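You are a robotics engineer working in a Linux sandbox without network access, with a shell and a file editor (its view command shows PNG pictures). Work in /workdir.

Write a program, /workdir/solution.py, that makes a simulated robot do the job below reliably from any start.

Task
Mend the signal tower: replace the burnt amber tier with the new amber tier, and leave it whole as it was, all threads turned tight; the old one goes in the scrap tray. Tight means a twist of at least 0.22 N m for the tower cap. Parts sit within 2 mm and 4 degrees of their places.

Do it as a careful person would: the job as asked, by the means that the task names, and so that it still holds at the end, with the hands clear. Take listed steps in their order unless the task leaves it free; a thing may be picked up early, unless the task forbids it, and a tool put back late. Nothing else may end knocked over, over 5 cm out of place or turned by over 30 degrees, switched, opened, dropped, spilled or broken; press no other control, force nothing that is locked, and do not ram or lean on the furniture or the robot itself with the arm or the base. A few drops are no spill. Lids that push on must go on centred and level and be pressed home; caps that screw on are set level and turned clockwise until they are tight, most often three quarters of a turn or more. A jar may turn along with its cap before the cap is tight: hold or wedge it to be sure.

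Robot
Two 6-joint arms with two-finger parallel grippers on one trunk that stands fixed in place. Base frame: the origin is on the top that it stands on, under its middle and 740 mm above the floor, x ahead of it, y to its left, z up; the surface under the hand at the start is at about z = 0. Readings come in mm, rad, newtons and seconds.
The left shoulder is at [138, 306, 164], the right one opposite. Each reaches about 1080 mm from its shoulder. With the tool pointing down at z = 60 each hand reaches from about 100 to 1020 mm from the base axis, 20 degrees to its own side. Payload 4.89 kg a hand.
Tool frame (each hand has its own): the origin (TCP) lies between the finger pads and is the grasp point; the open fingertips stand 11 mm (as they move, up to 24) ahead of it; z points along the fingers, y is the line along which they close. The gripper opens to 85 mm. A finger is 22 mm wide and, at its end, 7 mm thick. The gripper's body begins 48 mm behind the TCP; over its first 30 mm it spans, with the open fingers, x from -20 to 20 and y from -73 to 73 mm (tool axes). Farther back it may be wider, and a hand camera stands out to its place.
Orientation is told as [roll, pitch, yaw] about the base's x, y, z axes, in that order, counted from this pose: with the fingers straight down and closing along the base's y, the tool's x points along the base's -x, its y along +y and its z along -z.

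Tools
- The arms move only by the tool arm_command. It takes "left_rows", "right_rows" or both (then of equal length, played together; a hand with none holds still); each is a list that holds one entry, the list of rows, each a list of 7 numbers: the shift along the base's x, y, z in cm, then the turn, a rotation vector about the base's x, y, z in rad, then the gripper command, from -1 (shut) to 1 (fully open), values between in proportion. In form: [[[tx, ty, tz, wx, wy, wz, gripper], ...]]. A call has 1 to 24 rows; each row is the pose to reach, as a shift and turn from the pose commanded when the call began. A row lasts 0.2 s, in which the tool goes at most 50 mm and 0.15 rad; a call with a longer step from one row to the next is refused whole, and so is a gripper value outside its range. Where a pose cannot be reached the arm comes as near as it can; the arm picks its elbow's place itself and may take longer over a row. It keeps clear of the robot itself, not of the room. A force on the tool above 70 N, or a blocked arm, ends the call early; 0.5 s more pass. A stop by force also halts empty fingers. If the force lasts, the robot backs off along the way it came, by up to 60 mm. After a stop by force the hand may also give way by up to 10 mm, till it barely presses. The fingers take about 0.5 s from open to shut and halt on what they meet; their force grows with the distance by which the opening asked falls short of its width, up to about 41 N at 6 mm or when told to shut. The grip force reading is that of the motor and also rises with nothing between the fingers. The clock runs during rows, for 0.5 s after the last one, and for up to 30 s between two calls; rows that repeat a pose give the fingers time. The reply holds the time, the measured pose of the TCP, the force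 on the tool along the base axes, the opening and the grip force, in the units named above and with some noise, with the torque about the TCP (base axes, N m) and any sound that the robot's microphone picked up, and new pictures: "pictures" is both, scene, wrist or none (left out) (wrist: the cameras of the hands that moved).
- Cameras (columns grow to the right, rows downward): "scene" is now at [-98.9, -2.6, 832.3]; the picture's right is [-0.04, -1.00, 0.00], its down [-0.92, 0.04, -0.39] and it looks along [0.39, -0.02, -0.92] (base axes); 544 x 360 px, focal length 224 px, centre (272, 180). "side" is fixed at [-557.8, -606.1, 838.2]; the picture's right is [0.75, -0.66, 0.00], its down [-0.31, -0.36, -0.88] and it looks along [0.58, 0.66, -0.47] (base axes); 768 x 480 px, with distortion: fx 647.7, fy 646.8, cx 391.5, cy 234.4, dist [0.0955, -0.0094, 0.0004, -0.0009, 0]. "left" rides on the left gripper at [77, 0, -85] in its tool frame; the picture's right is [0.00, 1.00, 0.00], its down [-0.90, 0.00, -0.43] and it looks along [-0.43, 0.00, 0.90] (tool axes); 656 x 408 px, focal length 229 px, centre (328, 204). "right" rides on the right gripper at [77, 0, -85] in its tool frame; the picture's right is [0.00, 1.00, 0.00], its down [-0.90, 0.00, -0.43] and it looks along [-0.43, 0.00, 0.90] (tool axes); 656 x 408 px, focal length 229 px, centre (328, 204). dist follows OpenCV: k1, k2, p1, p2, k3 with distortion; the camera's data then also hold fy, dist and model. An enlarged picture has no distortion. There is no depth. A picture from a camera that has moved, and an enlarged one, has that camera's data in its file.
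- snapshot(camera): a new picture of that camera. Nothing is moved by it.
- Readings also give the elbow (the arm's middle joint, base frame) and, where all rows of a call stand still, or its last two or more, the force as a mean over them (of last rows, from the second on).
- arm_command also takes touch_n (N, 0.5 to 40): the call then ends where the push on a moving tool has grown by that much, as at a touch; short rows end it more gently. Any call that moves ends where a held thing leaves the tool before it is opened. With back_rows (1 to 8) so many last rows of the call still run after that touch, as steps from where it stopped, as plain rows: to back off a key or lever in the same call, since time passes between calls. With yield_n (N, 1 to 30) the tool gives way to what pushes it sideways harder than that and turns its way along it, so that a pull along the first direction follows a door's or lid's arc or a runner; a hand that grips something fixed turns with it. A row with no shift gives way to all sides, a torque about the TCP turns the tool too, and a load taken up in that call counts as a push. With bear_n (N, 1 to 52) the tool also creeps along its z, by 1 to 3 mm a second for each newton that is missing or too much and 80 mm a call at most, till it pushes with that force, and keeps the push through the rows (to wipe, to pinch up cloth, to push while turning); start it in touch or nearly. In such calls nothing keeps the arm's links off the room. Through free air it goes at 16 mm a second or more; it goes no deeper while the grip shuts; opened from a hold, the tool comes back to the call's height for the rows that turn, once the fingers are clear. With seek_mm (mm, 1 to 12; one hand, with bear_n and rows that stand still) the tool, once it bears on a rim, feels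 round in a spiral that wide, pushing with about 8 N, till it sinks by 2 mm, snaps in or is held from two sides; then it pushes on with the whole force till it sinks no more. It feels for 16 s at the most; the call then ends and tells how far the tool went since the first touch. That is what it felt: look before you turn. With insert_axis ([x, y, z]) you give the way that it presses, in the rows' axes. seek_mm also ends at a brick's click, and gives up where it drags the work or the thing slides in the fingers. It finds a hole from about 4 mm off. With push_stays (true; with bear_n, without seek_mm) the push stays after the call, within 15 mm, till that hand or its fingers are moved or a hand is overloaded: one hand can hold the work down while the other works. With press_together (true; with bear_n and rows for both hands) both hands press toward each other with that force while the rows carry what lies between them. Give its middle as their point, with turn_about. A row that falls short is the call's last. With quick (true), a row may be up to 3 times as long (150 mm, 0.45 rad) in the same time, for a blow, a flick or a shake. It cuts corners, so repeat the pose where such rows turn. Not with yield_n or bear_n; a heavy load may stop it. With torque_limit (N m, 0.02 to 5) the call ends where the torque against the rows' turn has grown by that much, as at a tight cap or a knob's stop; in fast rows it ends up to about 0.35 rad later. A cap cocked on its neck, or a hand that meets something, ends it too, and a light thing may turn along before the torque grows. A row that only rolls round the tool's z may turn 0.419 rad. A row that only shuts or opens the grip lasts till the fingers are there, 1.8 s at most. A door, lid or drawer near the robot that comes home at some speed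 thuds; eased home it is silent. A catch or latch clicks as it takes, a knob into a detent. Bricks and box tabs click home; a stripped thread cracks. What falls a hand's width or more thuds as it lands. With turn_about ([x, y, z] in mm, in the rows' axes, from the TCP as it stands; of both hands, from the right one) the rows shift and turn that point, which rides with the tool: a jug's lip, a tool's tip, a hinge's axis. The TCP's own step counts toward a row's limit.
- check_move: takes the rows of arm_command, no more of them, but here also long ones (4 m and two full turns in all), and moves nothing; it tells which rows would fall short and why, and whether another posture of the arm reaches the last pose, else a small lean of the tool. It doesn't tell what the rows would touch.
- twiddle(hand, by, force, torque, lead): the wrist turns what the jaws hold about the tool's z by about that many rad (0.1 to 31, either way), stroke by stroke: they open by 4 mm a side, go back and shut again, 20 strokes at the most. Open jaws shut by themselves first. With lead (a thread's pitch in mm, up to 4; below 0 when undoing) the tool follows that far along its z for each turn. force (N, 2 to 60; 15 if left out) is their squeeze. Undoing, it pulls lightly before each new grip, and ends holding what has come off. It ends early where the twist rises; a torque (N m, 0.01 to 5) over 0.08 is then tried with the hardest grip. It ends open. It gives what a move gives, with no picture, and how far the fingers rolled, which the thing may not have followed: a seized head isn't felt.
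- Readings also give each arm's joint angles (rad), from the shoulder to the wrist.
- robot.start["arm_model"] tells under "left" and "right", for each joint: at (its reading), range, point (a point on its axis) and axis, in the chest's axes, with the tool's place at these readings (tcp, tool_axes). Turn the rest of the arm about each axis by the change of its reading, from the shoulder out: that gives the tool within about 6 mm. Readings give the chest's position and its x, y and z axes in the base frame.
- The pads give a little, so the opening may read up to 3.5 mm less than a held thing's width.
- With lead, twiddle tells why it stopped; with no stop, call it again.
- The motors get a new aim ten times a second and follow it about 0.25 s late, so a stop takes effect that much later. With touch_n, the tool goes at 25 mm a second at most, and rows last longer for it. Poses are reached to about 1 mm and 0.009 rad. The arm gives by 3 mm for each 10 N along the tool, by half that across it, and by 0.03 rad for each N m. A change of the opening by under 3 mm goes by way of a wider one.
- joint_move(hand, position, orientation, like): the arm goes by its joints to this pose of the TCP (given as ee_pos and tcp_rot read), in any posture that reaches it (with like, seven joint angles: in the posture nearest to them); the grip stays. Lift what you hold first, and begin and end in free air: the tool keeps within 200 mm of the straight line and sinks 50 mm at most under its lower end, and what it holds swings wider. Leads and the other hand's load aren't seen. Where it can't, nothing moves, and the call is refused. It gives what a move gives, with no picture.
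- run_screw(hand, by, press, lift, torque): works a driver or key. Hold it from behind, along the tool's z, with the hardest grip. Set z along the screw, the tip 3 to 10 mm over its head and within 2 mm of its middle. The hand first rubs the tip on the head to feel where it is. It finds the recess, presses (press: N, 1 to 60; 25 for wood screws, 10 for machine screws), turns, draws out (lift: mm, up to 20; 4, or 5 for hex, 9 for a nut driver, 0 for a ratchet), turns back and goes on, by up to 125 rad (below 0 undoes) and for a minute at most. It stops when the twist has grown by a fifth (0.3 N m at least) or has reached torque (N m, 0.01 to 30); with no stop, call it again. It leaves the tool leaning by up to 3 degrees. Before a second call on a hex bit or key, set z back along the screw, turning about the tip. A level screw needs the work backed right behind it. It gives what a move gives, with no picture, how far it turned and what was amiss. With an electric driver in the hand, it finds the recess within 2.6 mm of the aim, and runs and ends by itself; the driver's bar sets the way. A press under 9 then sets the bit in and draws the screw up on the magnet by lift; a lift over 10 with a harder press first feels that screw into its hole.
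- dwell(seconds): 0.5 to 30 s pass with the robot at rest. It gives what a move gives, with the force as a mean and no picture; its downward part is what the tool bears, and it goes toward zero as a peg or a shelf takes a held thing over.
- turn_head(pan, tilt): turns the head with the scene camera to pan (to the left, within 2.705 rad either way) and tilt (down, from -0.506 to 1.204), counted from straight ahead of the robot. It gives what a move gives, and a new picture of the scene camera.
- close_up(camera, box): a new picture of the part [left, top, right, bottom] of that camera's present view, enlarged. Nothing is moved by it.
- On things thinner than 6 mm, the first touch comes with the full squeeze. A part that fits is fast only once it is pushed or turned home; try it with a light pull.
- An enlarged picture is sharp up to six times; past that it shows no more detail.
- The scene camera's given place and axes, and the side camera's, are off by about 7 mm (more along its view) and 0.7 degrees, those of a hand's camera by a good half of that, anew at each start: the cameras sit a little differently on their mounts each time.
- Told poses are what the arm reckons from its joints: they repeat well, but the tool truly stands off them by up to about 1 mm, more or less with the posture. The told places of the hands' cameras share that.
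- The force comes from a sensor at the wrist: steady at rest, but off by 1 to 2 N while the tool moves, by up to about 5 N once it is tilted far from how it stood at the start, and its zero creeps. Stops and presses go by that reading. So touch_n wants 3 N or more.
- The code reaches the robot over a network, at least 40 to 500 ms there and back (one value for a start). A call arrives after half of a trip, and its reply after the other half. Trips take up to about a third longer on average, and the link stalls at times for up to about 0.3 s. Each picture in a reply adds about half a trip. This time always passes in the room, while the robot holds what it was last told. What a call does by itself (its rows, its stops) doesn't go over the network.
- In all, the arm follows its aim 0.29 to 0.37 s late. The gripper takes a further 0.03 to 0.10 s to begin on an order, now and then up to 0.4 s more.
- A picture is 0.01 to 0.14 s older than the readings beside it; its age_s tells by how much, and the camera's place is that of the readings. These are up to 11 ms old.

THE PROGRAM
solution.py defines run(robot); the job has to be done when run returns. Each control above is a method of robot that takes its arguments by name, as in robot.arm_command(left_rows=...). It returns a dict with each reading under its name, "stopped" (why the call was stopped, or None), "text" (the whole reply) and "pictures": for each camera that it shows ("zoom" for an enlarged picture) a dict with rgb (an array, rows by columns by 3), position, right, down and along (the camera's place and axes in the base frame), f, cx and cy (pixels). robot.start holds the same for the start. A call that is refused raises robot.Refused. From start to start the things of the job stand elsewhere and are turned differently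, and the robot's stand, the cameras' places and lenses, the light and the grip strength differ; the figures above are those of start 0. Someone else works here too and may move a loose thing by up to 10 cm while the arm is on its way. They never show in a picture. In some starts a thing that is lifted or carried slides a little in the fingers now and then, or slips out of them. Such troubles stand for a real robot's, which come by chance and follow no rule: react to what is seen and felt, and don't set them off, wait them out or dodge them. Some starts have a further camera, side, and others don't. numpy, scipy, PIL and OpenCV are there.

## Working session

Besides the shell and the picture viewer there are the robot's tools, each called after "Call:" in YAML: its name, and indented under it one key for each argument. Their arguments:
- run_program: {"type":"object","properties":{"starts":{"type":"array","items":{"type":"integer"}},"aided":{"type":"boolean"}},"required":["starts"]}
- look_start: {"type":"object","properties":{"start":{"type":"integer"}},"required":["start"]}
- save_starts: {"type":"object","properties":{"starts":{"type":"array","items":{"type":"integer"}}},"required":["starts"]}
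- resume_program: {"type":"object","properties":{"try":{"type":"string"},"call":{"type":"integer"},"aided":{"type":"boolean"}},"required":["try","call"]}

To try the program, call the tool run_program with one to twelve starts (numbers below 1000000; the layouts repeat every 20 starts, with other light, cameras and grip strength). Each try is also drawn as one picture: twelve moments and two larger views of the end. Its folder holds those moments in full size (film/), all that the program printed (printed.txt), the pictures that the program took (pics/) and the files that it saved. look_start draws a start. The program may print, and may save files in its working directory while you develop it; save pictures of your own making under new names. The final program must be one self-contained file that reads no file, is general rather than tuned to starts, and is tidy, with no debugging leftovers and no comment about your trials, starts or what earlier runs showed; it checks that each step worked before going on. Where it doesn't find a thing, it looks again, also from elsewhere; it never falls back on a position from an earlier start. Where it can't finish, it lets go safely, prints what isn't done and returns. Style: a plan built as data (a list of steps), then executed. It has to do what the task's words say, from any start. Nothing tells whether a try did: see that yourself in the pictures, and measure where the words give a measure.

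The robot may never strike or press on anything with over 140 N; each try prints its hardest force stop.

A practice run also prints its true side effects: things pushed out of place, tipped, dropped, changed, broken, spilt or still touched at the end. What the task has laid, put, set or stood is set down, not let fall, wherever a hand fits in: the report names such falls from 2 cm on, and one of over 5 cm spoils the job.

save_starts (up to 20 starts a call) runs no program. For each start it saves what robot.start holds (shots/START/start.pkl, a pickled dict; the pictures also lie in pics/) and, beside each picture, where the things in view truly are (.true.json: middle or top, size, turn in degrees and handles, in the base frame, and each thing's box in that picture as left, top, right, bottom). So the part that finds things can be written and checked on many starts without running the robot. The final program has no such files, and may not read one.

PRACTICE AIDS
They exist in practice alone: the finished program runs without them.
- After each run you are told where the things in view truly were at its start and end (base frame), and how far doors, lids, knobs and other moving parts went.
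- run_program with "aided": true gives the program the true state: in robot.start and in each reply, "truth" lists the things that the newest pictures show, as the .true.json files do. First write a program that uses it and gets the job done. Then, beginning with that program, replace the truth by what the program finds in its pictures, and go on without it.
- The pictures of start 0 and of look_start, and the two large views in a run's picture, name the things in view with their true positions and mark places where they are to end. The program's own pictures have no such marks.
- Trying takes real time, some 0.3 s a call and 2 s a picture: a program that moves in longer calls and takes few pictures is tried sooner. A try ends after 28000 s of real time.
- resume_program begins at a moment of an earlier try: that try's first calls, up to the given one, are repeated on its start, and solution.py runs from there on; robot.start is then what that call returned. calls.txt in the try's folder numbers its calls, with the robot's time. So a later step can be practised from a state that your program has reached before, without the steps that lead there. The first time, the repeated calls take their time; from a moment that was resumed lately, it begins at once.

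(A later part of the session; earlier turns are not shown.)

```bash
        self.held, part.place = part, "hand"
        self.offset = self.hand.rotation.inv().apply(part.centre - self.hand.position) * [1, 0, 1]

    def let_go(self, place):
        part, self.held = self.held, None
        part.centre, part.place = self.hand.position + self.hand.rotation.apply(self.offset), place
        self.hand.open()

    def set_down(self, centre, yaw, lean=0.0):
        """Lowers the held part until it rests with its middle near a point, and lets go."""
        hand = self.hand
        rest = centre - turn(yaw, lean) @ self.offset
        self.travel(at(rest, min(rest[2] + 65, max(hand.aim[2], rest[2] + 20))), yaw, lean)
        touched = hand.move(rest + 12 * UP, yaw, lean, step=5, touch=5) \
            or hand.move(rest - 14 * UP, yaw, lean, step=1.2, touch=4)
        if not touched or hand.position[2] > rest[2] + 14:
            raise Trouble(f"the {self.held.name} did not come to rest where it should")
        self.let_go("table")
        hand.move(hand.aim + 55 * UP, yaw, lean, step=20)

    # ---- taking parts

    def take(self, part):
        """Gets a part into the hand, upright, from wherever it is."""
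        for _ in range(8):
            if part.place != "tower":
                self.locate(part)
            if part.place == "tower":
                part.centre, part.axis = at(self.tower, part.seat), UP
                return self.unscrew(part) if part.shape is CAP else self.pull_off(part)
            part.place = "lost"
            if part.axis[2] > 0.7:
                xy = part.centre[:2]
                yaw = self.hand.yaw
                if self.clearance(xy, yaw) < 10:
                    yaw = self.best_yaw(xy, np.arange(0, 2 * np.pi, np.pi / 12))
                floor = TRAY_FLOOR if self.tray.distance(xy) < 0 else 0.0
                return self.grasp(part, at(xy, floor + part.shape.height / 2 + part.shape.grip_height + 0.5), yaw)
            self.turn_over(part)
        raise Trouble(f"the {part.name} could not be stood upright")

    def unscrew(self, cap):
        hand = self.hand
        hand.open()
        self.travel(at(self.tower, 195), 0.0)
        if hand.move(at(self.tower, cap.seat + CAP.grip_height), 0.0, 0.0, step=5, touch=5):
            raise Trouble("the fingers met something over the cap")
        for _ in range(2):
            if "come off" in hand.twiddle(-31.0) and abs(hand.read("finger_gap") - 2 * CAP.radius) < 5:
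                hand.holding = 2 * CAP.radius
                cap.centre = at(self.tower, hand.position[2] - CAP.grip_height)
                self.take_hold(cap)
                hand.move(hand.aim + 25 * UP, lean=0.0, step=8)
                return
        raise Trouble("the cap did not come off its thread")

    def pull_off(self, tier):
        self.hand.open()
        self.travel(at(self.tower, 185), 0.0)
        self.grasp(tier, tier.centre + tier.shape.grip_height * UP, 0.0)
        if self.hand.move(at(self.tower, CRUISE), 0.0, 0.0, step=5, touch=15):
            raise Trouble(f"the {tier.name} sticks on the rod")

    def turn_over(self, part):
        """Turns a fallen part a quarter turn toward upright, or first brings it to where there is room for that."""
        spot, heading, cost = self.leaning_spot()
        lying = abs(part.axis[2]) < 0.7
        own_heading = heading_of(part.axis) if lying else heading
        xy, shape = part.centre[:2], part.shape
        before = resting_height(shape, part.axis)
        self.hand.open(80.0)
        if self.leaning_cost(xy, own_heading) > cost + 150:
            yaw = self.best_yaw(xy, own_heading + np.arange(0, 2 * np.pi, np.pi / (2 if lying else 12)))
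            endwise = lying and abs(np.sin(yaw - own_heading)) > 0.5
            self.grasp(part, at(xy, max(part.centre[2] + 8, part.centre[2] - before + FINGER_REACH + 4)), yaw,
                       width=shape.height if endwise else None)
            self.set_down(at(spot, before), self.hand.reachable_yaw(spot, yaw + heading - own_heading))
            return
        after = shape.height / 2 if lying else shape.radius
        yaw = self.hand.reachable_yaw(xy, own_heading)
        rise = max(2.0, 24.5 - before)
        ahead = max(25.5 - after, 0.6 * rise)
        self.grasp(part, at(xy, before + rise) + ahead * turn(yaw)[:, 0], yaw, LEANS[0])
        self.hand.move(self.hand.aim + 30 * UP, yaw, LEANS[0], step=15)
        self.hand.move(at(xy, after + 30) - turn(yaw, LEANS[1]) @ self.offset, yaw, LEANS[1])
        self.set_down(at(xy, after), yaw, LEANS[1])
        self.hand.move(at(xy, 100), yaw, 0.0)

    # ---- delivering parts

    def lay_aside(self, part):
        spot = self.free_spot()
        self.set_down(at(spot, part.shape.height / 2), self.best_yaw(spot, np.arange(0, 2 * np.pi, np.pi / 12)))

    def scrap(self, part):
        self.hand.move(at(self.hand.aim, max(self.hand.aim[2], CRUISE)))
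        self.tray = spot_tray(self.look()) or self.tray
        # The far half of the tray is easier to reach.
        xy = self.tray.centre + 10 * (self.tray.centre - self.hand.base) / apart(self.tray.centre, self.hand.base)
        self.set_down(at(xy, TRAY_FLOOR + part.shape.height / 2), self.best_yaw(xy, self.tray.heading + np.array([-0.5, 0.5]) * np.pi))
        if not self.lies_in_tray(part):
            raise Trouble(f"the {part.name} is not in the tray")

    def lies_in_tray(self, part):
        self.travel(at(part.centre, 250), self.hand.reachable_yaw(part.centre, 0.0))
        picture = self.look()
        tray = spot_tray(picture)
        if tray is None:
            return False
        self.tray = tray
        amber = picture.ground(np.argwhere(picture.masks["amber"])[:, ::-1], TRAY_FLOOR + 30)
        inside = amber[tray.distance(amber[:, :2]) < 0]
        return len(inside) > 600 * picture.scale(at(tray.centre, 35)) ** 2

    def align_over_rod(self, part):
        """Brings the held part upright just over the rod's tip. Returns the hand's lean."""
        above = at(self.tower, ROD_TOP + 12 + part.shape.height / 2)
        self.travel(above - self.offset, 0.0)
        tilt = self.measure_hold(part)
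        if abs(tilt) > 0.2 or abs(self.offset[0]) > 9 or abs(self.offset[2] + part.shape.grip_height) > 12:
            raise Trouble(f"the {part.name} has shifted too far in the fingers")
        lean = -tilt if abs(tilt) > 0.02 else 0.0
        self.hand.move(above - 7 * UP - turn(0.0, lean) @ self.offset, 0.0, lean, step=5)
        return lean

    def lower_on_rod(self, part, depth, lean):
        """Feeds the held part onto the rod until its middle is at a height, or it is as low as the hand may go."""
        hand = self.hand
        shift = -turn(0.0, lean) @ self.offset
        line = self.tower + shift[:2]
        entered = ROD_TOP + part.shape.height / 2 + shift[2] - 8
        home = max(depth + shift[2], ROD_TOP - PALM + 3)
        for _ in range(3):
            stages = [(z, step) for z, step in ((entered, 1.0), (home + 10, 5.0), (max(home - 9, ROD_TOP - PALM + 1), 1.0))
                      if z < hand.position[2] - 1 and (step == 1.0 or z < entered)]
            any(hand.move(at(line, z), 0.0, lean, step=step, touch=4 if step == 1.0 else 6) for z, step in stages)
            if hand.position[2] < home + 2.5:
                return
            before = hand.position
            hand.seek()
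            if hand.position[2] > before[2] - 2:
                break
            line = hand.position[:2]
        if hand.position[2] > (entered - 5 if part.shape is TIER else home + 2.5):
            raise Trouble(f"the {part.name} does not go onto the rod")

    def stack(self, tier):
        self.lower_on_rod(tier, tier.seat, self.align_over_rod(tier))
        self.let_go("tower")
        self.hand.move(at(self.hand.aim, 190), step=25)
        if not self.is_seated(tier):
            tier.place = "lost"
            raise Trouble(f"the {tier.name} is not seated")

    def screw_on(self, cap):
        hand = self.hand
        lean = self.align_over_rod(cap)
        self.lower_on_rod(cap, cap.seat + THREAD_LENGTH, lean)
        # The thread is started about the cap's own axis, before the grip is changed.
        centre = hand.aim + turn(0.0, lean) @ self.offset
        yaws = np.linspace(0, -1.6, 17)[1:]
        hand.play([(centre + 0.5 * yaw * UP - turn(yaw, lean) @ self.offset, yaw, lean) for yaw in yaws], torque_limit=0.3)
        self.let_go("tower")
        hand.move(at(self.tower, cap.seat + THREAD_LENGTH + CAP.grip_height), lean=0.0, step=5)
        if "torque asked" not in hand.twiddle(31.0, torque=TWIST):
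            cap.place = "lost"
            raise Trouble("the cap does not tighten")
        twist = self.prove_twist(cap)
        hand.move(at(hand.aim, 200), step=15)
        if twist < TWIST - 0.05 or not self.is_seated(cap):
            cap.place = "lost"
            raise Trouble("the cap is not tight and level")
        print(f"The cap bears a twist of {twist:.2f} N m.")

    def prove_twist(self, cap):
        """Turns the cap on in small steps until the wrist, at rest, feels the twist asked for. Returns the last twist."""
        hand = self.hand
        place = at(self.tower, cap.seat + CAP.grip_height)
        hand.move(place, 1.0, 0.0)
        hand.close_on(2 * CAP.radius)
        twist = 0.0
        for yaw in np.arange(0.98, 0.4, -0.02):
            hand.play([(place, yaw, 0.0)] * 2)
            twist = hand.read("torque")[2]
            if twist >= TWIST:
                break
        hand.open()
        return twist

    # ---- steps of the plan

    def make_room(self):
        """Swings the left arm up and away, so that its shoulder neither hides nor blocks anything."""
        left = Hand(self.robot, "left")
        bearing, reach, yaw = heading_of(left.aim[:2] - left.base), apart(left.aim, left.base), left.yaw
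        left.move(at(left.aim, 450))
        poses = []
        for share in np.linspace(0, 1, 49)[1:]:
            swing = share * (1.9 - bearing)
            xy = left.base + (reach + share * (480 - reach)) * turn(bearing + swing)[:2, 0]
            poses.append((at(xy, 450), yaw + swing, 0.0))
        left.play(poses[:23] + poses[23:24])
        left.play(poses[24:])

    def survey(self):
        """Finds the tower, the tray and the new tier, and maps the bare table."""
        new = self.parts["new tier"]
        pictures = [self.look_from_head(), self.first]
        self.map.add(self.first)
        self.tower = spot_tower(pictures[0])
        for picture in self.look_around():
            if self.wood is None:
                self.wood = picture.wood
            pictures.insert(0, picture)
            if self.tower is None:
                self.tower = spot_tower(picture)
            self.tray = next(filter(None, map(spot_tray, pictures)), None)
            places = [] if self.tower is None else [xy for seen in pictures for xy in self.loose_candidates(seen, new)]
            if self.tray is not None and places:
                new.centre, new.place = at(places[0], TIER.height / 2), "table"
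                cells = self.map.cells
                self.map.mark((self.tray.distance(cells) < 25) | (apart(cells, new.centre) < 45) | (apart(cells, self.tower) < 70))
                return
        missing = "tower" if self.tower is None else "scrap tray" if self.tray is None else "new amber tier"
        raise Unfinished(f"the {missing} was not found")

    def measure_tower(self):
        """Looks at the cap from several sides: that gives both the rod's place and the error of the camera's mount."""
        cap = self.parts["cap"]
        for _ in range(3):
            natural = self.hand.natural_yaw(self.tower)
            views = []
            for z, yaw, size, reach in ((300, 0.0, 160, 40), (205, natural - 2, 100, 14), (205, natural, 100, 14), (205, natural + 2, 100, 14)):
                self.travel(at(self.tower, z), yaw) if z > CRUISE else self.hand.move(at(self.tower, z), yaw, 0.0)
                guess = at(self.tower, cap.seat)
                picture = self.look_closely(guess, size)
                match = fit_part(picture, cap, guess, UP, reach, (4, 4, 4, 0, 0, 0))
                if support(picture, cap, match) > 0.5:
                    if not views:
                        self.tower = match.centre[:2]
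                    views.append((picture, match.edges))

            def gaps(x):
                for picture, _ in views:
                    picture.correct(x[:6])
                return np.concatenate([edge_gaps(picture, CAP, at(self.tower + x[6:], cap.seat), UP, edges)
                                       for picture, edges in views])

            if len(views) >= 3:
                x = solve(gaps, (3, 3, 3, 0.006, 0.006, 0.006, 6, 6), (100, 50, 20, 8, 4, 2, 2, 2))
                if np.median(np.abs(gaps(x))) < 1.2:
                    self.mount_error, self.tower = x[:6], self.tower + x[6:]
                    return
        raise Unfinished("the tower could not be measured")

    def transfer(self, name, delivery):
        """Takes a part and delivers it; after trouble, finds it anew and tries again."""
        part = self.parts[name]
        for _ in range(ATTEMPTS):
            try:
                if delivery == "stack" and part.place == "lost" and apart(part.centre, self.tower) < 30 and self.is_seated(part):
                    part.place = "tower"
                    return
                self.take(part)
                getattr(self, delivery)(part)
                return
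            except Trouble as trouble:
                print(f"Trouble with the {name}: {trouble}.")
                self.free_hand()
        raise Unfinished(f"the {name} could not be dealt with")

    def free_hand(self):
        """Leaves the hand empty, open and raised. What it still holds is set down on the table."""
        hand = self.hand
        for _ in range(3):
            try:
                if self.held is not None and not hand.holding:
                    self.let_go("lost")
                if self.held is None:
                    hand.open(max(hand.gap, OPEN_GAP))
                hand.move(at(hand.aim, max(hand.aim[2], CRUISE)), step=15)
                if self.held is not None:
                    self.look()
                    self.lay_aside(self.held)
                    continue
                return
            except Trouble as trouble:
                print(f"Trouble while freeing the hand: {trouble}.")

    def inspect(self):
        """Checks that the old tier is still in the tray, and takes the hand away."""
        burnt = self.parts["burnt tier"]
        if not self.lies_in_tray(burnt):
            self.transfer("burnt tier", "scrap")
        self.hand.move(at(self.hand.aim, HIGH))


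def run(robot):
    job = Job(robot)
    for index, (step, *arguments) in enumerate(PLAN):
        try:
            getattr(job, step)(*arguments)
        except (Trouble, Unfinished, robot.Refused) as reason:
            print(f"Stopped: {reason}.")
            print("Not done: " + "; ".join(" ".join(entry) for entry in PLAN[index:]) + ".")
            job.free_hand()
            return
    print("The tower is mended and the burnt tier is in the scrap tray.")
E
cat > t_survey.py <<'E'
import pickle,json,glob,numpy as np,cv2,time
from core import *
from mont import mont
ims=[]
for s in range(20):
    st=pickle.load(open(f'shots/{s}/start.pkl','rb'))
    th={}
    for f in glob.glob(f'shots/{s}/pics/*.true.json'):
        for t in json.load(open(f))['things']:
            th[t['name']]=np.array(t.get('centre',t.get('top')))
    T=th['tower cap'][:2];N=th['new amber tier'][:2];Y=T+[5,-250]
    out=f'{s:2d}'
    for cam in ('scene','right'):
        p=Picture(st['pictures'][cam])
        t=spot_tower(p);y=spot_tray(p);c=spot_parts(p,Part('n',TIER,'amber',0))
        out+=f' | {cam} T {None if t is None else np.round(t-T)} Y {None if y is None else (np.round(y.centre-Y).tolist(),round(float(np.degrees(y.heading))))} N {[np.round(x-N).astype(int).tolist() for x in c]}'
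        if s in (0,7,18):
            im=np.full(p.rgb.shape,200,np.uint8)
            for k,col in (('table',(100,160,190)),('amber',(0,140,255)),('red',(0,0,255)),('green',(0,200,0)),('black',(0,0,0))): im[p.masks[k]]=col
            ims.append(im)
    print(out)
mont(ims[::2]+ims[1::2],'v/a.png',3,520)
E
python3 t_survey.py
```

```text
 0 | scene T [-11.  18.] Y ([-11.0, 21.0], 87) N [[-22, 8], [74, -85], [1133, -617], [1155, -3]] | right T None Y None N []
 1 | scene T [5. 8.] Y ([13.0, 5.0], 91) N [[9, 10]] | right T None Y None N []
 2 | scene T [23. -4.] Y None N [[28, -3], [232, 440]] | right T None Y None N []
 3 | scene T [15. -6.] Y ([20.0, -10.0], 90) N [[22, -5]] | right T None Y None N [[991, -136], [999, -597], [16, 0]]
 4 | scene T [-9.  4.] Y ([-4.0, 4.0], 90) N [[-5, 1], [221, -148]] | right T None Y None N []
 5 | scene T [3. 0.] Y ([3.0, 6.0], 88) N [[2, 8], [82, 124], [279, 661]] | right T [ 3. -4.] Y ([2.0, -3.0], 90) N [[61, 118], [-1, 0]]
 6 | scene T [ 7. -2.] Y ([10.0, -3.0], 89) N [[10, 0], [75, 113], [1586, -435]] | right T [-1. -2.] Y ([-4.0, -1.0], 90) N [[40, 116], [-3, 1]]
 7 | scene T [1. 0.] Y ([4.0, -2.0], 90) N [[-10, 6], [82, -206]] | right T None Y None N []
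 8 | scene T [11. -6.] Y ([15.0, -3.0], 89) N [[-127, -191], [20, 2], [940, -690]] | right T [ 3. -6.] Y ([1.0, -3.0], 90) N [[-2, -6], [-159, -202]]
 9 | scene T [-15. -16.] Y ([-7.0, -19.0], 89) N [[-124, -97], [-14, -12], [97, 421]] | right T None Y None N [[-1, 5]]
10 | scene T [  9. -10.] Y ([16.0, -10.0], 90) N [[14, -9], [115, -56]] | right T None Y None N []
11 | scene T [-1.  4.] Y ([3.0, 15.0], 90) N [[-61, -240], [3, 13]] | right T [11. -4.] Y None N [[-2, -12]]
12 | scene T [-15.   4.] Y None N [[-77, 125], [-14, 9]] | right T None Y None N [[3, 0]]
13 | scene T [-1. -4.] Y ([3.0, 0.0], 91) N [[-85, 7], [15, -5]] | right T [7. 4.] Y ([3.0, 4.0], 90) N [[7, 4], [-105, 37]]
14 | scene T [-13.   2.] Y ([-16.0, 1.0], 89) N [[-11, 3], [316, 548], [121, -43], [347, 478]] | right T [15. -2.] Y None N []
15 | scene T [  7. -24.] Y ([13.0, -27.0], 90) N [[11, -19], [84, -92], [1163, -615]] | right T [-1.  0.] Y ([-4.0, -1.0], 90) N [[48, -65]]
16 | scene T [-5.  2.] Y ([-2.0, 9.0], 90) N [[-12, 3], [78, -80]] | right T None Y None N [[62, -52]]
17 | scene T [-11.   8.] Y ([-7.0, 8.0], 91) N [[-61, -207], [-8, 9]] | right T None Y None N [[4, -8]]
18 | scene T [-11.   4.] Y ([-7.0, 3.0], 90) N [[-9, 3], [145, -2]] | right T None Y None N []
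19 | scene T [ 5. -4.] Y ([7.0, 0.0], 91) N [[-10, -14], [116, -240], [320, 282]] | right T None Y None N []
```

View /workdir/v/a.png

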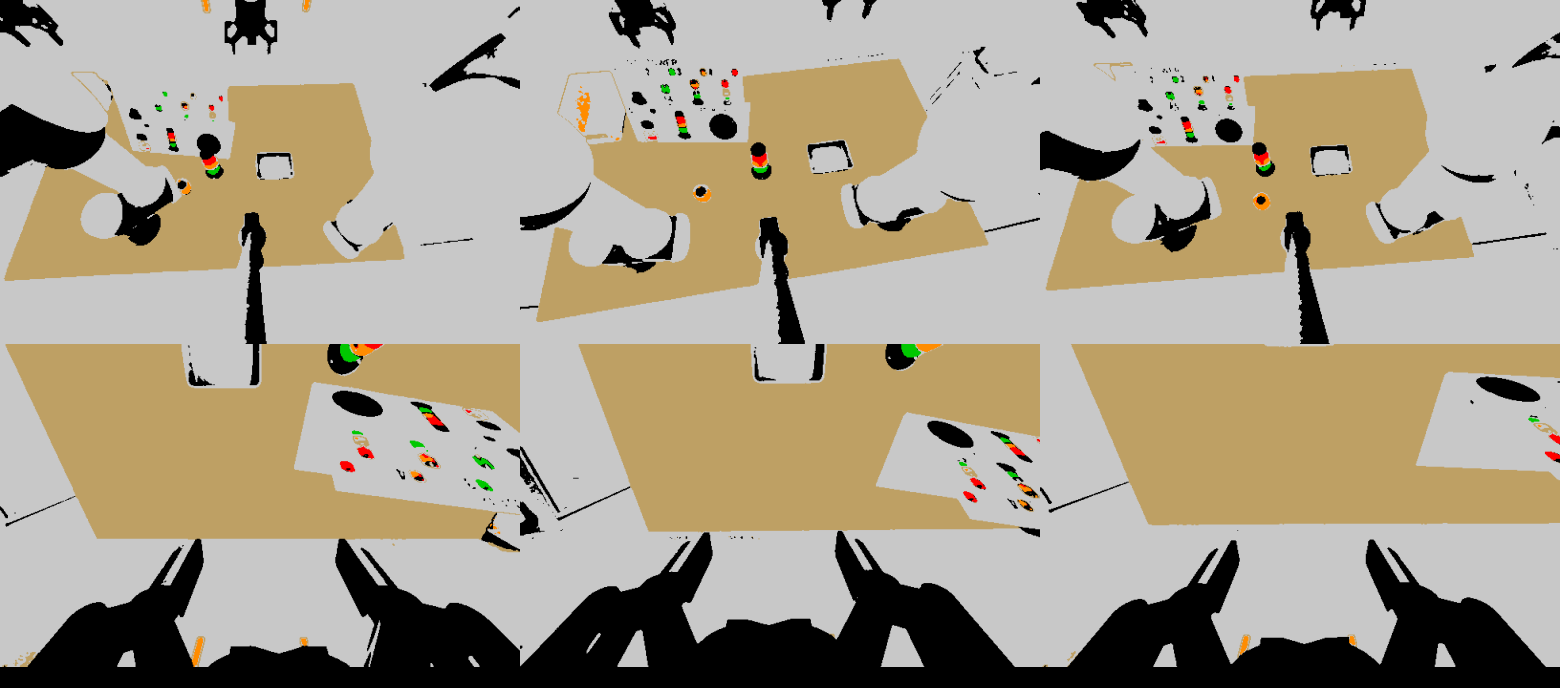

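```bash
cd /workdir && ls && wc -l core.py && sed -n 1,450p core.py
```

```text
chk.py
col.py
core.py
geo.py
lay.py
lib0.py
mont.py
pics
runs
shots
solution.py
start0
t_survey.py
v
1098 core.py
"""Mend the signal tower: swap the burnt amber tier for the new one.

The tiers are stacked on a fixed rod and held down by a cap that screws onto its tip.
The right arm does the work, guided by its hand camera; the left arm only makes room.
Lengths are in mm and angles in rad, in the base frame.
"""
from dataclasses import dataclass, field

import cv2
import numpy as np
from scipy.spatial.transform import Rotation

PLAN = [
    ("make_room",),
    ("survey",),
    ("measure_tower",),
    ("transfer", "cap", "lay_aside"),
    ("transfer", "red tier", "lay_aside"),
    ("transfer", "burnt tier", "scrap"),
    ("transfer", "new tier", "stack"),
    ("transfer", "red tier", "stack"),
    ("transfer", "cap", "screw_on"),
    ("inspect",),
]

UP = np.array([0.0, 0.0, 1.0])

# The tower and the tray.
ROD_TOP = 156.0
FLANGE_RADIUS = 42.0
PITCH = 1.0
THREAD_LENGTH = 3.0
TWIST = 0.33
TRAY_SIZE = np.array([150.0, 120.0])
TRAY_FLOOR = 4.0

# The hand.
FULL_GAP = 85.0
OPEN_GAP = 72.0
FINGER_REACH = 20.0
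PALM = 48.0
WRIST_OFFSET = 133.0
WRIST_RANGE = 2.85
LEANS = (0.96, 0.96 - np.pi / 2)
CRUISE = 218.0
HIGH = 380.0

ATTEMPTS = 6


class Trouble(Exception):
    """Something went other than planned; the step may be tried again."""


class Unfinished(Exception):
    """The job cannot be carried on."""


@dataclass(frozen=True)
class Shape:
    """A round part. A profile lists (radius, height over the part's middle)."""
    height: float
    radius: float
    profile: tuple
    grip_height: float


TIER = Shape(42.0, 24.5, ((23.6, -15.0), (24.5, -14.5), (24.5, 20.5), (23.6, 21.0)), 24.0)
CAP = Shape(16.0, 24.85, ((24.5, -8.0), (24.85, 4.6), (21.6, 8.0)), 14.5)
RECESS_MOUTH = ((18.3, 19.7),)
RECESS_FLOOR = ((18.8, 13.9),)
SPIGOT = ((18.2, -15.0), (18.2, -20.0), (17.5, -21.0))


@dataclass
class Part:
    """A part, the height of its middle in the tower, and what is known of where it is."""
    name: str
    shape: Shape
    colour: str
    seat: float
    place: str = "tower"
    burnt: bool = False
    centre: np.ndarray = None
    axis: np.ndarray = field(default_factory=UP.copy)


@dataclass
class Match:
    """A part's pose as fitted to a picture, how well the areas agree, and the edge points that fit."""
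    centre: np.ndarray
    axis: np.ndarray
    overlap: float
    edges: np.ndarray


@dataclass
class Tray:
    centre: np.ndarray
    heading: float

    def distance(self, xy):
        """How far points lie outside the rim; negative inside it."""
        local = (np.asarray(xy) - self.centre) @ turn(self.heading)[:2, :2]
        return (np.abs(local) - TRAY_SIZE / 2).max(-1)


def turn(yaw, lean=0.0):
    return Rotation.from_euler("xyz", [0.0, lean, yaw]).as_matrix()


def heading_of(vector):
    return float(np.arctan2(vector[1], vector[0]))


def nearest_angle(angle, to):
    return to + (angle - to + np.pi) % (2 * np.pi) - np.pi


def at(xy, z):
    return np.array([xy[0], xy[1], z], float)


def apart(a, b):
    """The level distance between points."""
    return np.linalg.norm(np.asarray(a)[..., :2] - np.asarray(b)[..., :2], axis=-1)


def circle(count):
    angles = np.linspace(0, 2 * np.pi, count, endpoint=False)
    return np.stack([np.cos(angles), np.sin(angles)], 1)


def disc(radius):
    size = 2 * max(1, int(radius)) + 1
    return cv2.getStructuringElement(cv2.MORPH_ELLIPSE, (size, size))


# ---------------------------------------------------------------- pictures

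class Picture:
    """A picture with its camera. Colours are judged against the table's wood."""

    def __init__(self, data, wood=None, mount_error=np.zeros(6)):
        self.rgb = np.asarray(data["rgb"])
        self.f = data["f"]
        self.middle = np.array([data["cx"], data["cy"]]) - 0.5
        self.told_origin = np.array(data["position"], float)
        self.told_axes = Rotation.from_matrix(np.array([data["right"], data["down"], data["along"]]).T).as_matrix()
        self.correct(mount_error)
        self.smooth = cv2.GaussianBlur(self.rgb.astype(np.float32), (0, 0), 0.8)
        red, green, blue = np.moveaxis(np.log(self.smooth + 10), 2, 0)
        tones = np.dstack([red - green, green - blue, self.smooth.mean(2)])
        self.wood = self.find_wood(tones, wood)
        self.masks = self.classify(tones[..., 0] - self.wood[0], tones[..., 1] - self.wood[1], tones[..., 2] / self.wood[2])

    def correct(self, mount_error):
        self.origin = self.told_origin + self.told_axes @ mount_error[:3]
        self.axes = self.told_axes @ Rotation.from_rotvec(mount_error[3:]).as_matrix()

    def find_wood(self, tones, guess):
        if guess is None:
            ahead = np.mgrid[100:600:10, -400:400:10, 0:1].reshape(3, -1).T
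            samples = self.sample(tones, ahead)
            warmth = samples[:, 0] + samples[:, 1]
            samples = samples[(warmth > 0.25) & (warmth < 0.8) & (samples[:, 2] > 50)]
            guess = np.median(samples, 0) if len(samples) else np.array([0.12, 0.28, 130.0])
        samples = tones[::3, ::3].reshape(-1, 3)
        samples = samples[(np.abs(samples[:, :2] - guess[:2]).max(1) < 0.07) & (samples[:, 2] > 0.6 * guess[2])]
        return np.median(samples, 0) if len(samples) > 300 else guess

    @staticmethod
    def classify(redness, yellowness, light):
        warmth = redness + yellowness
        amber = (warmth > 0.27) & (yellowness > 0.7 * redness) & (redness > 0.06 + 0.08 * yellowness)
        red = (redness > 0.3) & (yellowness <= 0.7 * redness)
        green = (redness < -0.35) & (yellowness > -0.15)
        table = (np.abs(redness) < 0.1) & (np.abs(warmth) < 0.15) & (light > 0.45)
        black = (light < 0.52) & ~(amber | red | green | table)
        return {"amber": amber, "red": red, "green": green, "table": table, "black": black}

    def depth(self, points):
        return (points - self.origin) @ self.axes[:, 2]

    def project(self, points):
        local = (points - self.origin) @ self.axes
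        return local[..., :2] / np.maximum(local[..., 2:], 1.0) * self.f + self.middle

    def ground(self, pixels, z):
        """The points at height z that are seen at these pixels."""
        slopes = (np.asarray(pixels, float) - self.middle) / self.f
        rays = slopes @ self.axes[:, :2].T + self.axes[:, 2]
        return self.origin + rays * (z - self.origin[2]) / np.minimum(rays[..., 2:], -1e-3)

    def sample(self, image, points):
        """The image's values where these points appear; 0 outside the picture."""
        column, row = np.moveaxis(np.round(self.project(points)).astype(int), -1, 0)
        inside = (column >= 0) & (column < image.shape[1]) & (row >= 0) & (row < image.shape[0])
        values = image[row * inside, column * inside]
        values[~inside] = 0
        return values

    def scale(self, point):
        """Pixels per mm at a point."""
        return self.f / max(self.depth(point), 1.0)

    def region(self, colour):
        """The area of a colour, with narrow streaks of glare closed."""
        return cv2.morphologyEx(self.masks[colour].astype(np.uint8), cv2.MORPH_CLOSE, disc(3))

    def edges(self, colour):
        """Points on the border of a colour's area, each moved to where the picture changes fastest."""
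        region = self.region(colour)
        borders = [b[::2, 0] for b in cv2.findContours(region, cv2.RETR_LIST, cv2.CHAIN_APPROX_NONE)[0] if len(b) > 50]
        points = np.vstack(borders + [np.zeros((0, 2), int)])
        points = points[((points > 4) & (points < np.array(region.shape[::-1]) - 5)).all(1)]
        if not len(points):
            return points.astype(float)
        soft = cv2.GaussianBlur(region.astype(np.float32), (0, 0), 2)
        normals = -np.dstack([cv2.Sobel(soft, -1, 1, 0), cv2.Sobel(soft, -1, 0, 1)])[points[:, 1], points[:, 0]]
        normals /= np.linalg.norm(normals, axis=1, keepdims=True) + 1e-9
        steps = np.arange(-3.0, 4.1, 0.5)
        lines = (points[:, None] + steps[:, None] * normals[:, None]).astype(np.float32)
        change = np.linalg.norm(np.diff(cv2.remap(self.smooth, lines, None, cv2.INTER_LINEAR), axis=1), axis=2)
        weight = np.maximum(change - 0.6 * change.max(1, keepdims=True), 0) + 1e-9
        return points + (weight @ (steps[1:] - 0.25) / weight.sum(1))[:, None] * normals


# ---------------------------------------------------------------- fitting parts to pictures

AROUND = circle(72)
BEARINGS = circle(240)


def frame_about(axis):
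    """Two directions square to an axis, as rows."""
    first = np.cross(axis, UP if abs(axis[2]) < 0.7 else [0.0, 1.0, 0.0])
    first /= np.linalg.norm(first)
    return np.array([first, np.cross(axis, first)])


def outlines(picture, shape, centre, axis):
    """The pixels that span a part's body, and the sets whose common area is the black seen within it."""
    ring = AROUND @ frame_about(axis)

    def span(profile):
        return picture.project(np.vstack([centre + z * axis + r * ring for r, z in profile]))

    facing = (picture.origin - centre) @ axis
    if shape is TIER and facing > TIER.height / 2:
        return span(shape.profile), [span(RECESS_MOUTH), span(RECESS_FLOOR)], []
    if shape is TIER and facing < SPIGOT[0][1]:
        return span(shape.profile), [span(SPIGOT)], [span(SPIGOT)]
    return span(shape.profile), [], [span(SPIGOT)] if shape is TIER else []


def edge_gaps(picture, shape, centre, axis, points):
    """The signed distance in pixels from points to the border of the part's coloured area."""
    body, within, _ = outlines(picture, shape, centre, axis)
    reach = points @ BEARINGS.T

    def outside(pixels):
        return (reach - (pixels @ BEARINGS.T).max(0)).max(1)

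    if not within:
        return outside(body)
    return np.maximum(outside(body), -np.max([outside(pixels) for pixels in within], 0))


def draw(picture, shape, centre, axis):
    """Masks of the part's coloured area and of its whole area."""
    def fill(pixels):
        hull = cv2.convexHull(np.round(np.clip(pixels, -4000, 4000)).astype(np.int32))
        return cv2.fillConvexPoly(np.zeros(picture.rgb.shape[:2], np.uint8), hull, 1)

    body, within, beside = outlines(picture, shape, centre, axis)
    body = fill(body)
    coloured = body & ~np.min([fill(pixels) for pixels in within], 0) if within else body
    return coloured, np.max([body] + [fill(pixels) for pixels in beside], 0)


def solve(residuals, spread, tolerances):
    """Robust Gauss-Newton from zero. Spread is each unknown's likely size; those of 0 stay fixed."""
    basis = np.diag(np.asarray(spread, float))[np.asarray(spread) > 0]
    x = np.zeros(len(basis))
    for tolerance in tolerances:
        gaps = residuals(x @ basis)
        slopes = np.array([(residuals((x + step) @ basis) - gaps) / 0.005 for step in 0.005 * np.eye(len(x))])
        weighted = slopes * 0.1 / (tolerance * (1 + (gaps / tolerance) ** 2)) ** 2
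        x -= np.linalg.solve(weighted @ slopes.T + np.eye(len(x)), weighted @ gaps + x)
    return x @ basis


def slide_onto(picture, part, centre, axis, reach):
    """Shifts a guess level, by up to reach, to where the part's area best covers its colour."""
    shrink = 3
    scale = picture.scale(centre)
    coloured, whole = draw(picture, part.shape, centre, axis)
    pattern = 2.0 * coloured - cv2.dilate(whole, disc(4 * scale))
    seen = picture.region(part.colour) - 0.5
    pattern, seen = (cv2.resize(image.astype(np.float32), None, fx=1 / shrink, fy=1 / shrink, interpolation=cv2.INTER_AREA)
                     for image in (pattern, seen))
    pad = int(reach * scale / shrink) + 1
    score = cv2.matchTemplate(np.pad(seen, pad, constant_values=-0.2), pattern, cv2.TM_CCORR)
    shift = (np.array(cv2.minMaxLoc(score)[3]) - pad) * shrink
    return picture.ground(picture.project(centre) + shift, centre[2])


def fit_part(picture, part, centre, axis, reach, spread, frame=np.eye(3)):
    """Fits a part to a picture. Spread gives the likely shifts along and turns about the frame's axes."""
    shape = part.shape
    start = slide_onto(picture, part, centre, axis, reach)
    points = picture.edges(part.colour)
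    points = points[np.abs(edge_gaps(picture, shape, start, axis, points)) < 8 * picture.scale(start)]

    def pose(x):
        return start + frame @ x[:3], Rotation.from_rotvec(frame @ x[3:]).apply(axis)

    def gaps(x):
        return edge_gaps(picture, shape, *pose(x), points)

    x = solve(gaps, spread, (10, 8, 6, 4, 3, 2, 2, 1.5, 1.5, 1.5))
    coloured, whole = draw(picture, shape, *pose(x))
    near = cv2.dilate(whole, disc(7 * picture.scale(start)))
    seen = picture.region(part.colour) & near
    agreeing, either = coloured & seen, coloured | seen
    if shape is TIER:
        black = picture.masks["black"]
        agreeing, either = agreeing | (whole & ~coloured & black), either | whole | (near & black)
    return Match(*pose(x), agreeing.sum() / max(either.sum(), 1), points[np.abs(gaps(x)) < 2])


def support(picture, part, match):
    """The length of border that agrees with a match, in turns round the part."""
    return 2 * len(match.edges) / (2 * np.pi * part.shape.radius * picture.scale(match.centre))


def resting_height(shape, axis):
    return shape.height / 2 if abs(axis[2]) > 0.7 else shape.radius


def shows_hole(picture, match):
    """Whether the cap's upper face has the threaded hole."""
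    face = match.centre + UP * CAP.height / 2
    grey = picture.smooth.mean(2)
    hole, rest = (np.mean([picture.sample(grey, face + r * AROUND @ frame_about(UP)) for r in radii])
                  for radii in ((0.5, 1.0, 2.0), (9.0, 11.0, 13.0)))
    return hole < 0.65 * rest


def shows_burns(picture, match):
    """Whether the side of a tier has dark patches."""
    normals = AROUND @ frame_about(match.axis)
    view = picture.origin - match.centre
    view -= (view @ match.axis) * match.axis
    normals = normals[normals @ view > TIER.radius + 0.3 * np.linalg.norm(view)]
    if not len(normals):
        return False
    wall = np.vstack([match.centre + TIER.radius * normals + z * match.axis for z in range(-7, 16, 2)])
    light = picture.sample(picture.smooth[..., 0], wall)
    return np.mean(light < 0.55 * np.percentile(light, 75)) > 0.05


def recognise(picture, part, xy):
    """The pose of a loose part near a place, whichever way up it rests, or None."""
    def attempt(axis, spread):
        return fit_part(picture, part, at(xy, resting_height(part.shape, axis)), axis, 45, spread)

    standing = (5, 5, 1.5, 0, 0, 0)
    matches = [attempt(UP, standing), attempt(-UP, standing)]
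    if max(match.overlap for match in matches) < 0.93:
        matches += [attempt(at(heading, 0), (5, 5, 1.5, 0, 0, 0.4)) for heading in circle(10)]
    best = max(matches, key=lambda match: match.overlap)
    if best.overlap < 0.7 or support(picture, part, best) < 0.4:
        return None
    if part.shape is CAP and abs(best.axis[2]) > 0.7:
        best = matches[1] if shows_hole(picture, matches[1]) else matches[0]
    if part.colour == "amber" and shows_burns(picture, best) != part.burnt:
        return None
    return best


# ---------------------------------------------------------------- finding things in wide pictures

def blobs(picture, mask, z):
    """The outlines of a mask's patches, laid on height z, each with the share of table round it."""
    for border in cv2.findContours(mask.astype(np.uint8), cv2.RETR_LIST, cv2.CHAIN_APPROX_NONE)[0]:
        if len(border) > 12 and cv2.contourArea(border, True) < 0:
            points = picture.ground(border[:, 0], z)
            middle, size, degrees = cv2.minAreaRect(points[:, :2].astype(np.float32))
            outward = points - at(middle, z)
            outward /= np.linalg.norm(outward, axis=1, keepdims=True) + 1e-9
            table = picture.sample(picture.masks["table"], points + 20 * outward).mean()
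            yield np.array(middle), np.array(size), np.radians(degrees), table


def spot_parts(picture, part):
    """Places where a loose part of this colour seems to lie."""
    return [middle for middle, size, _, table in blobs(picture, picture.masks[part.colour], part.shape.height / 2)
            if 32 < size.max() < 110 and size.min() > 12 and table > 0.3]


def spot_tray(picture):
    mask = ~(picture.masks["table"] | picture.masks["amber"] | picture.masks["red"])
    mask = cv2.morphologyEx(mask.astype(np.uint8), cv2.MORPH_OPEN, disc(1))
    for middle, size, heading, table in blobs(picture, mask, 22):
        excess = np.sort(size)[::-1] - TRAY_SIZE
        if table > 0.6 and excess.min() > -15 and excess.max() < 35:
            return Tray(middle, heading + (np.pi / 2 if size[1] > size[0] else 0))
    return None


def spot_tower(picture):
    """The place on the table over which green, red and black are stacked as in the tower, or None."""
    feet = np.mgrid[0:700:4, -500:600:4, 0:1].reshape(3, -1).T.astype(float)
    toward = at(picture.origin, 0) - feet
    toward /= np.linalg.norm(toward, axis=1, keepdims=True) + 1e-9
    sideways = np.cross(toward, UP)

    def share(colour, *offsets):
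        soft = cv2.GaussianBlur(picture.masks[colour].astype(np.float32), (0, 0), 1)
        return np.mean([picture.sample(soft, feet + offset) for offset in offsets], 0)

    def band(z):
        return [22 * toward + side * sideways + z * UP for side in (-10, 0, 10)]

    score = (share("green", *band(58)) * share("red", *band(130)) * share("black", 164 * UP, 32 * toward)
             * share("table", 65 * toward, 65 * sideways, -65 * sideways))
    return feet[score.argmax(), :2] if score.max() > 0.15 else None


class TableMap:
    """Where the table is bare or holds only things whose places are kept track of."""
    CELL = 5.0
    CORNER = np.array([-200.0, -900.0])

    def __init__(self):
        self.cells = np.moveaxis(np.mgrid[0:230, 0:380], 0, -1) * self.CELL + self.CORNER
        self.bare = np.zeros(self.cells.shape[:2], bool)
        self.distances = np.zeros(self.bare.shape)

    def mark(self, bare):
        self.bare |= bare
        cleaned = cv2.morphologyEx(self.bare.astype(np.uint8), cv2.MORPH_CLOSE, disc(2))
        free, taken = (cv2.distanceTransform(mask, cv2.DIST_L2, 5) for mask in (cleaned, 1 - cleaned))
        self.distances = (free - taken) * self.CELL

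    def add(self, picture):
        self.mark(picture.sample(picture.masks["table"], np.dstack([self.cells, np.zeros(self.bare.shape)])))
```

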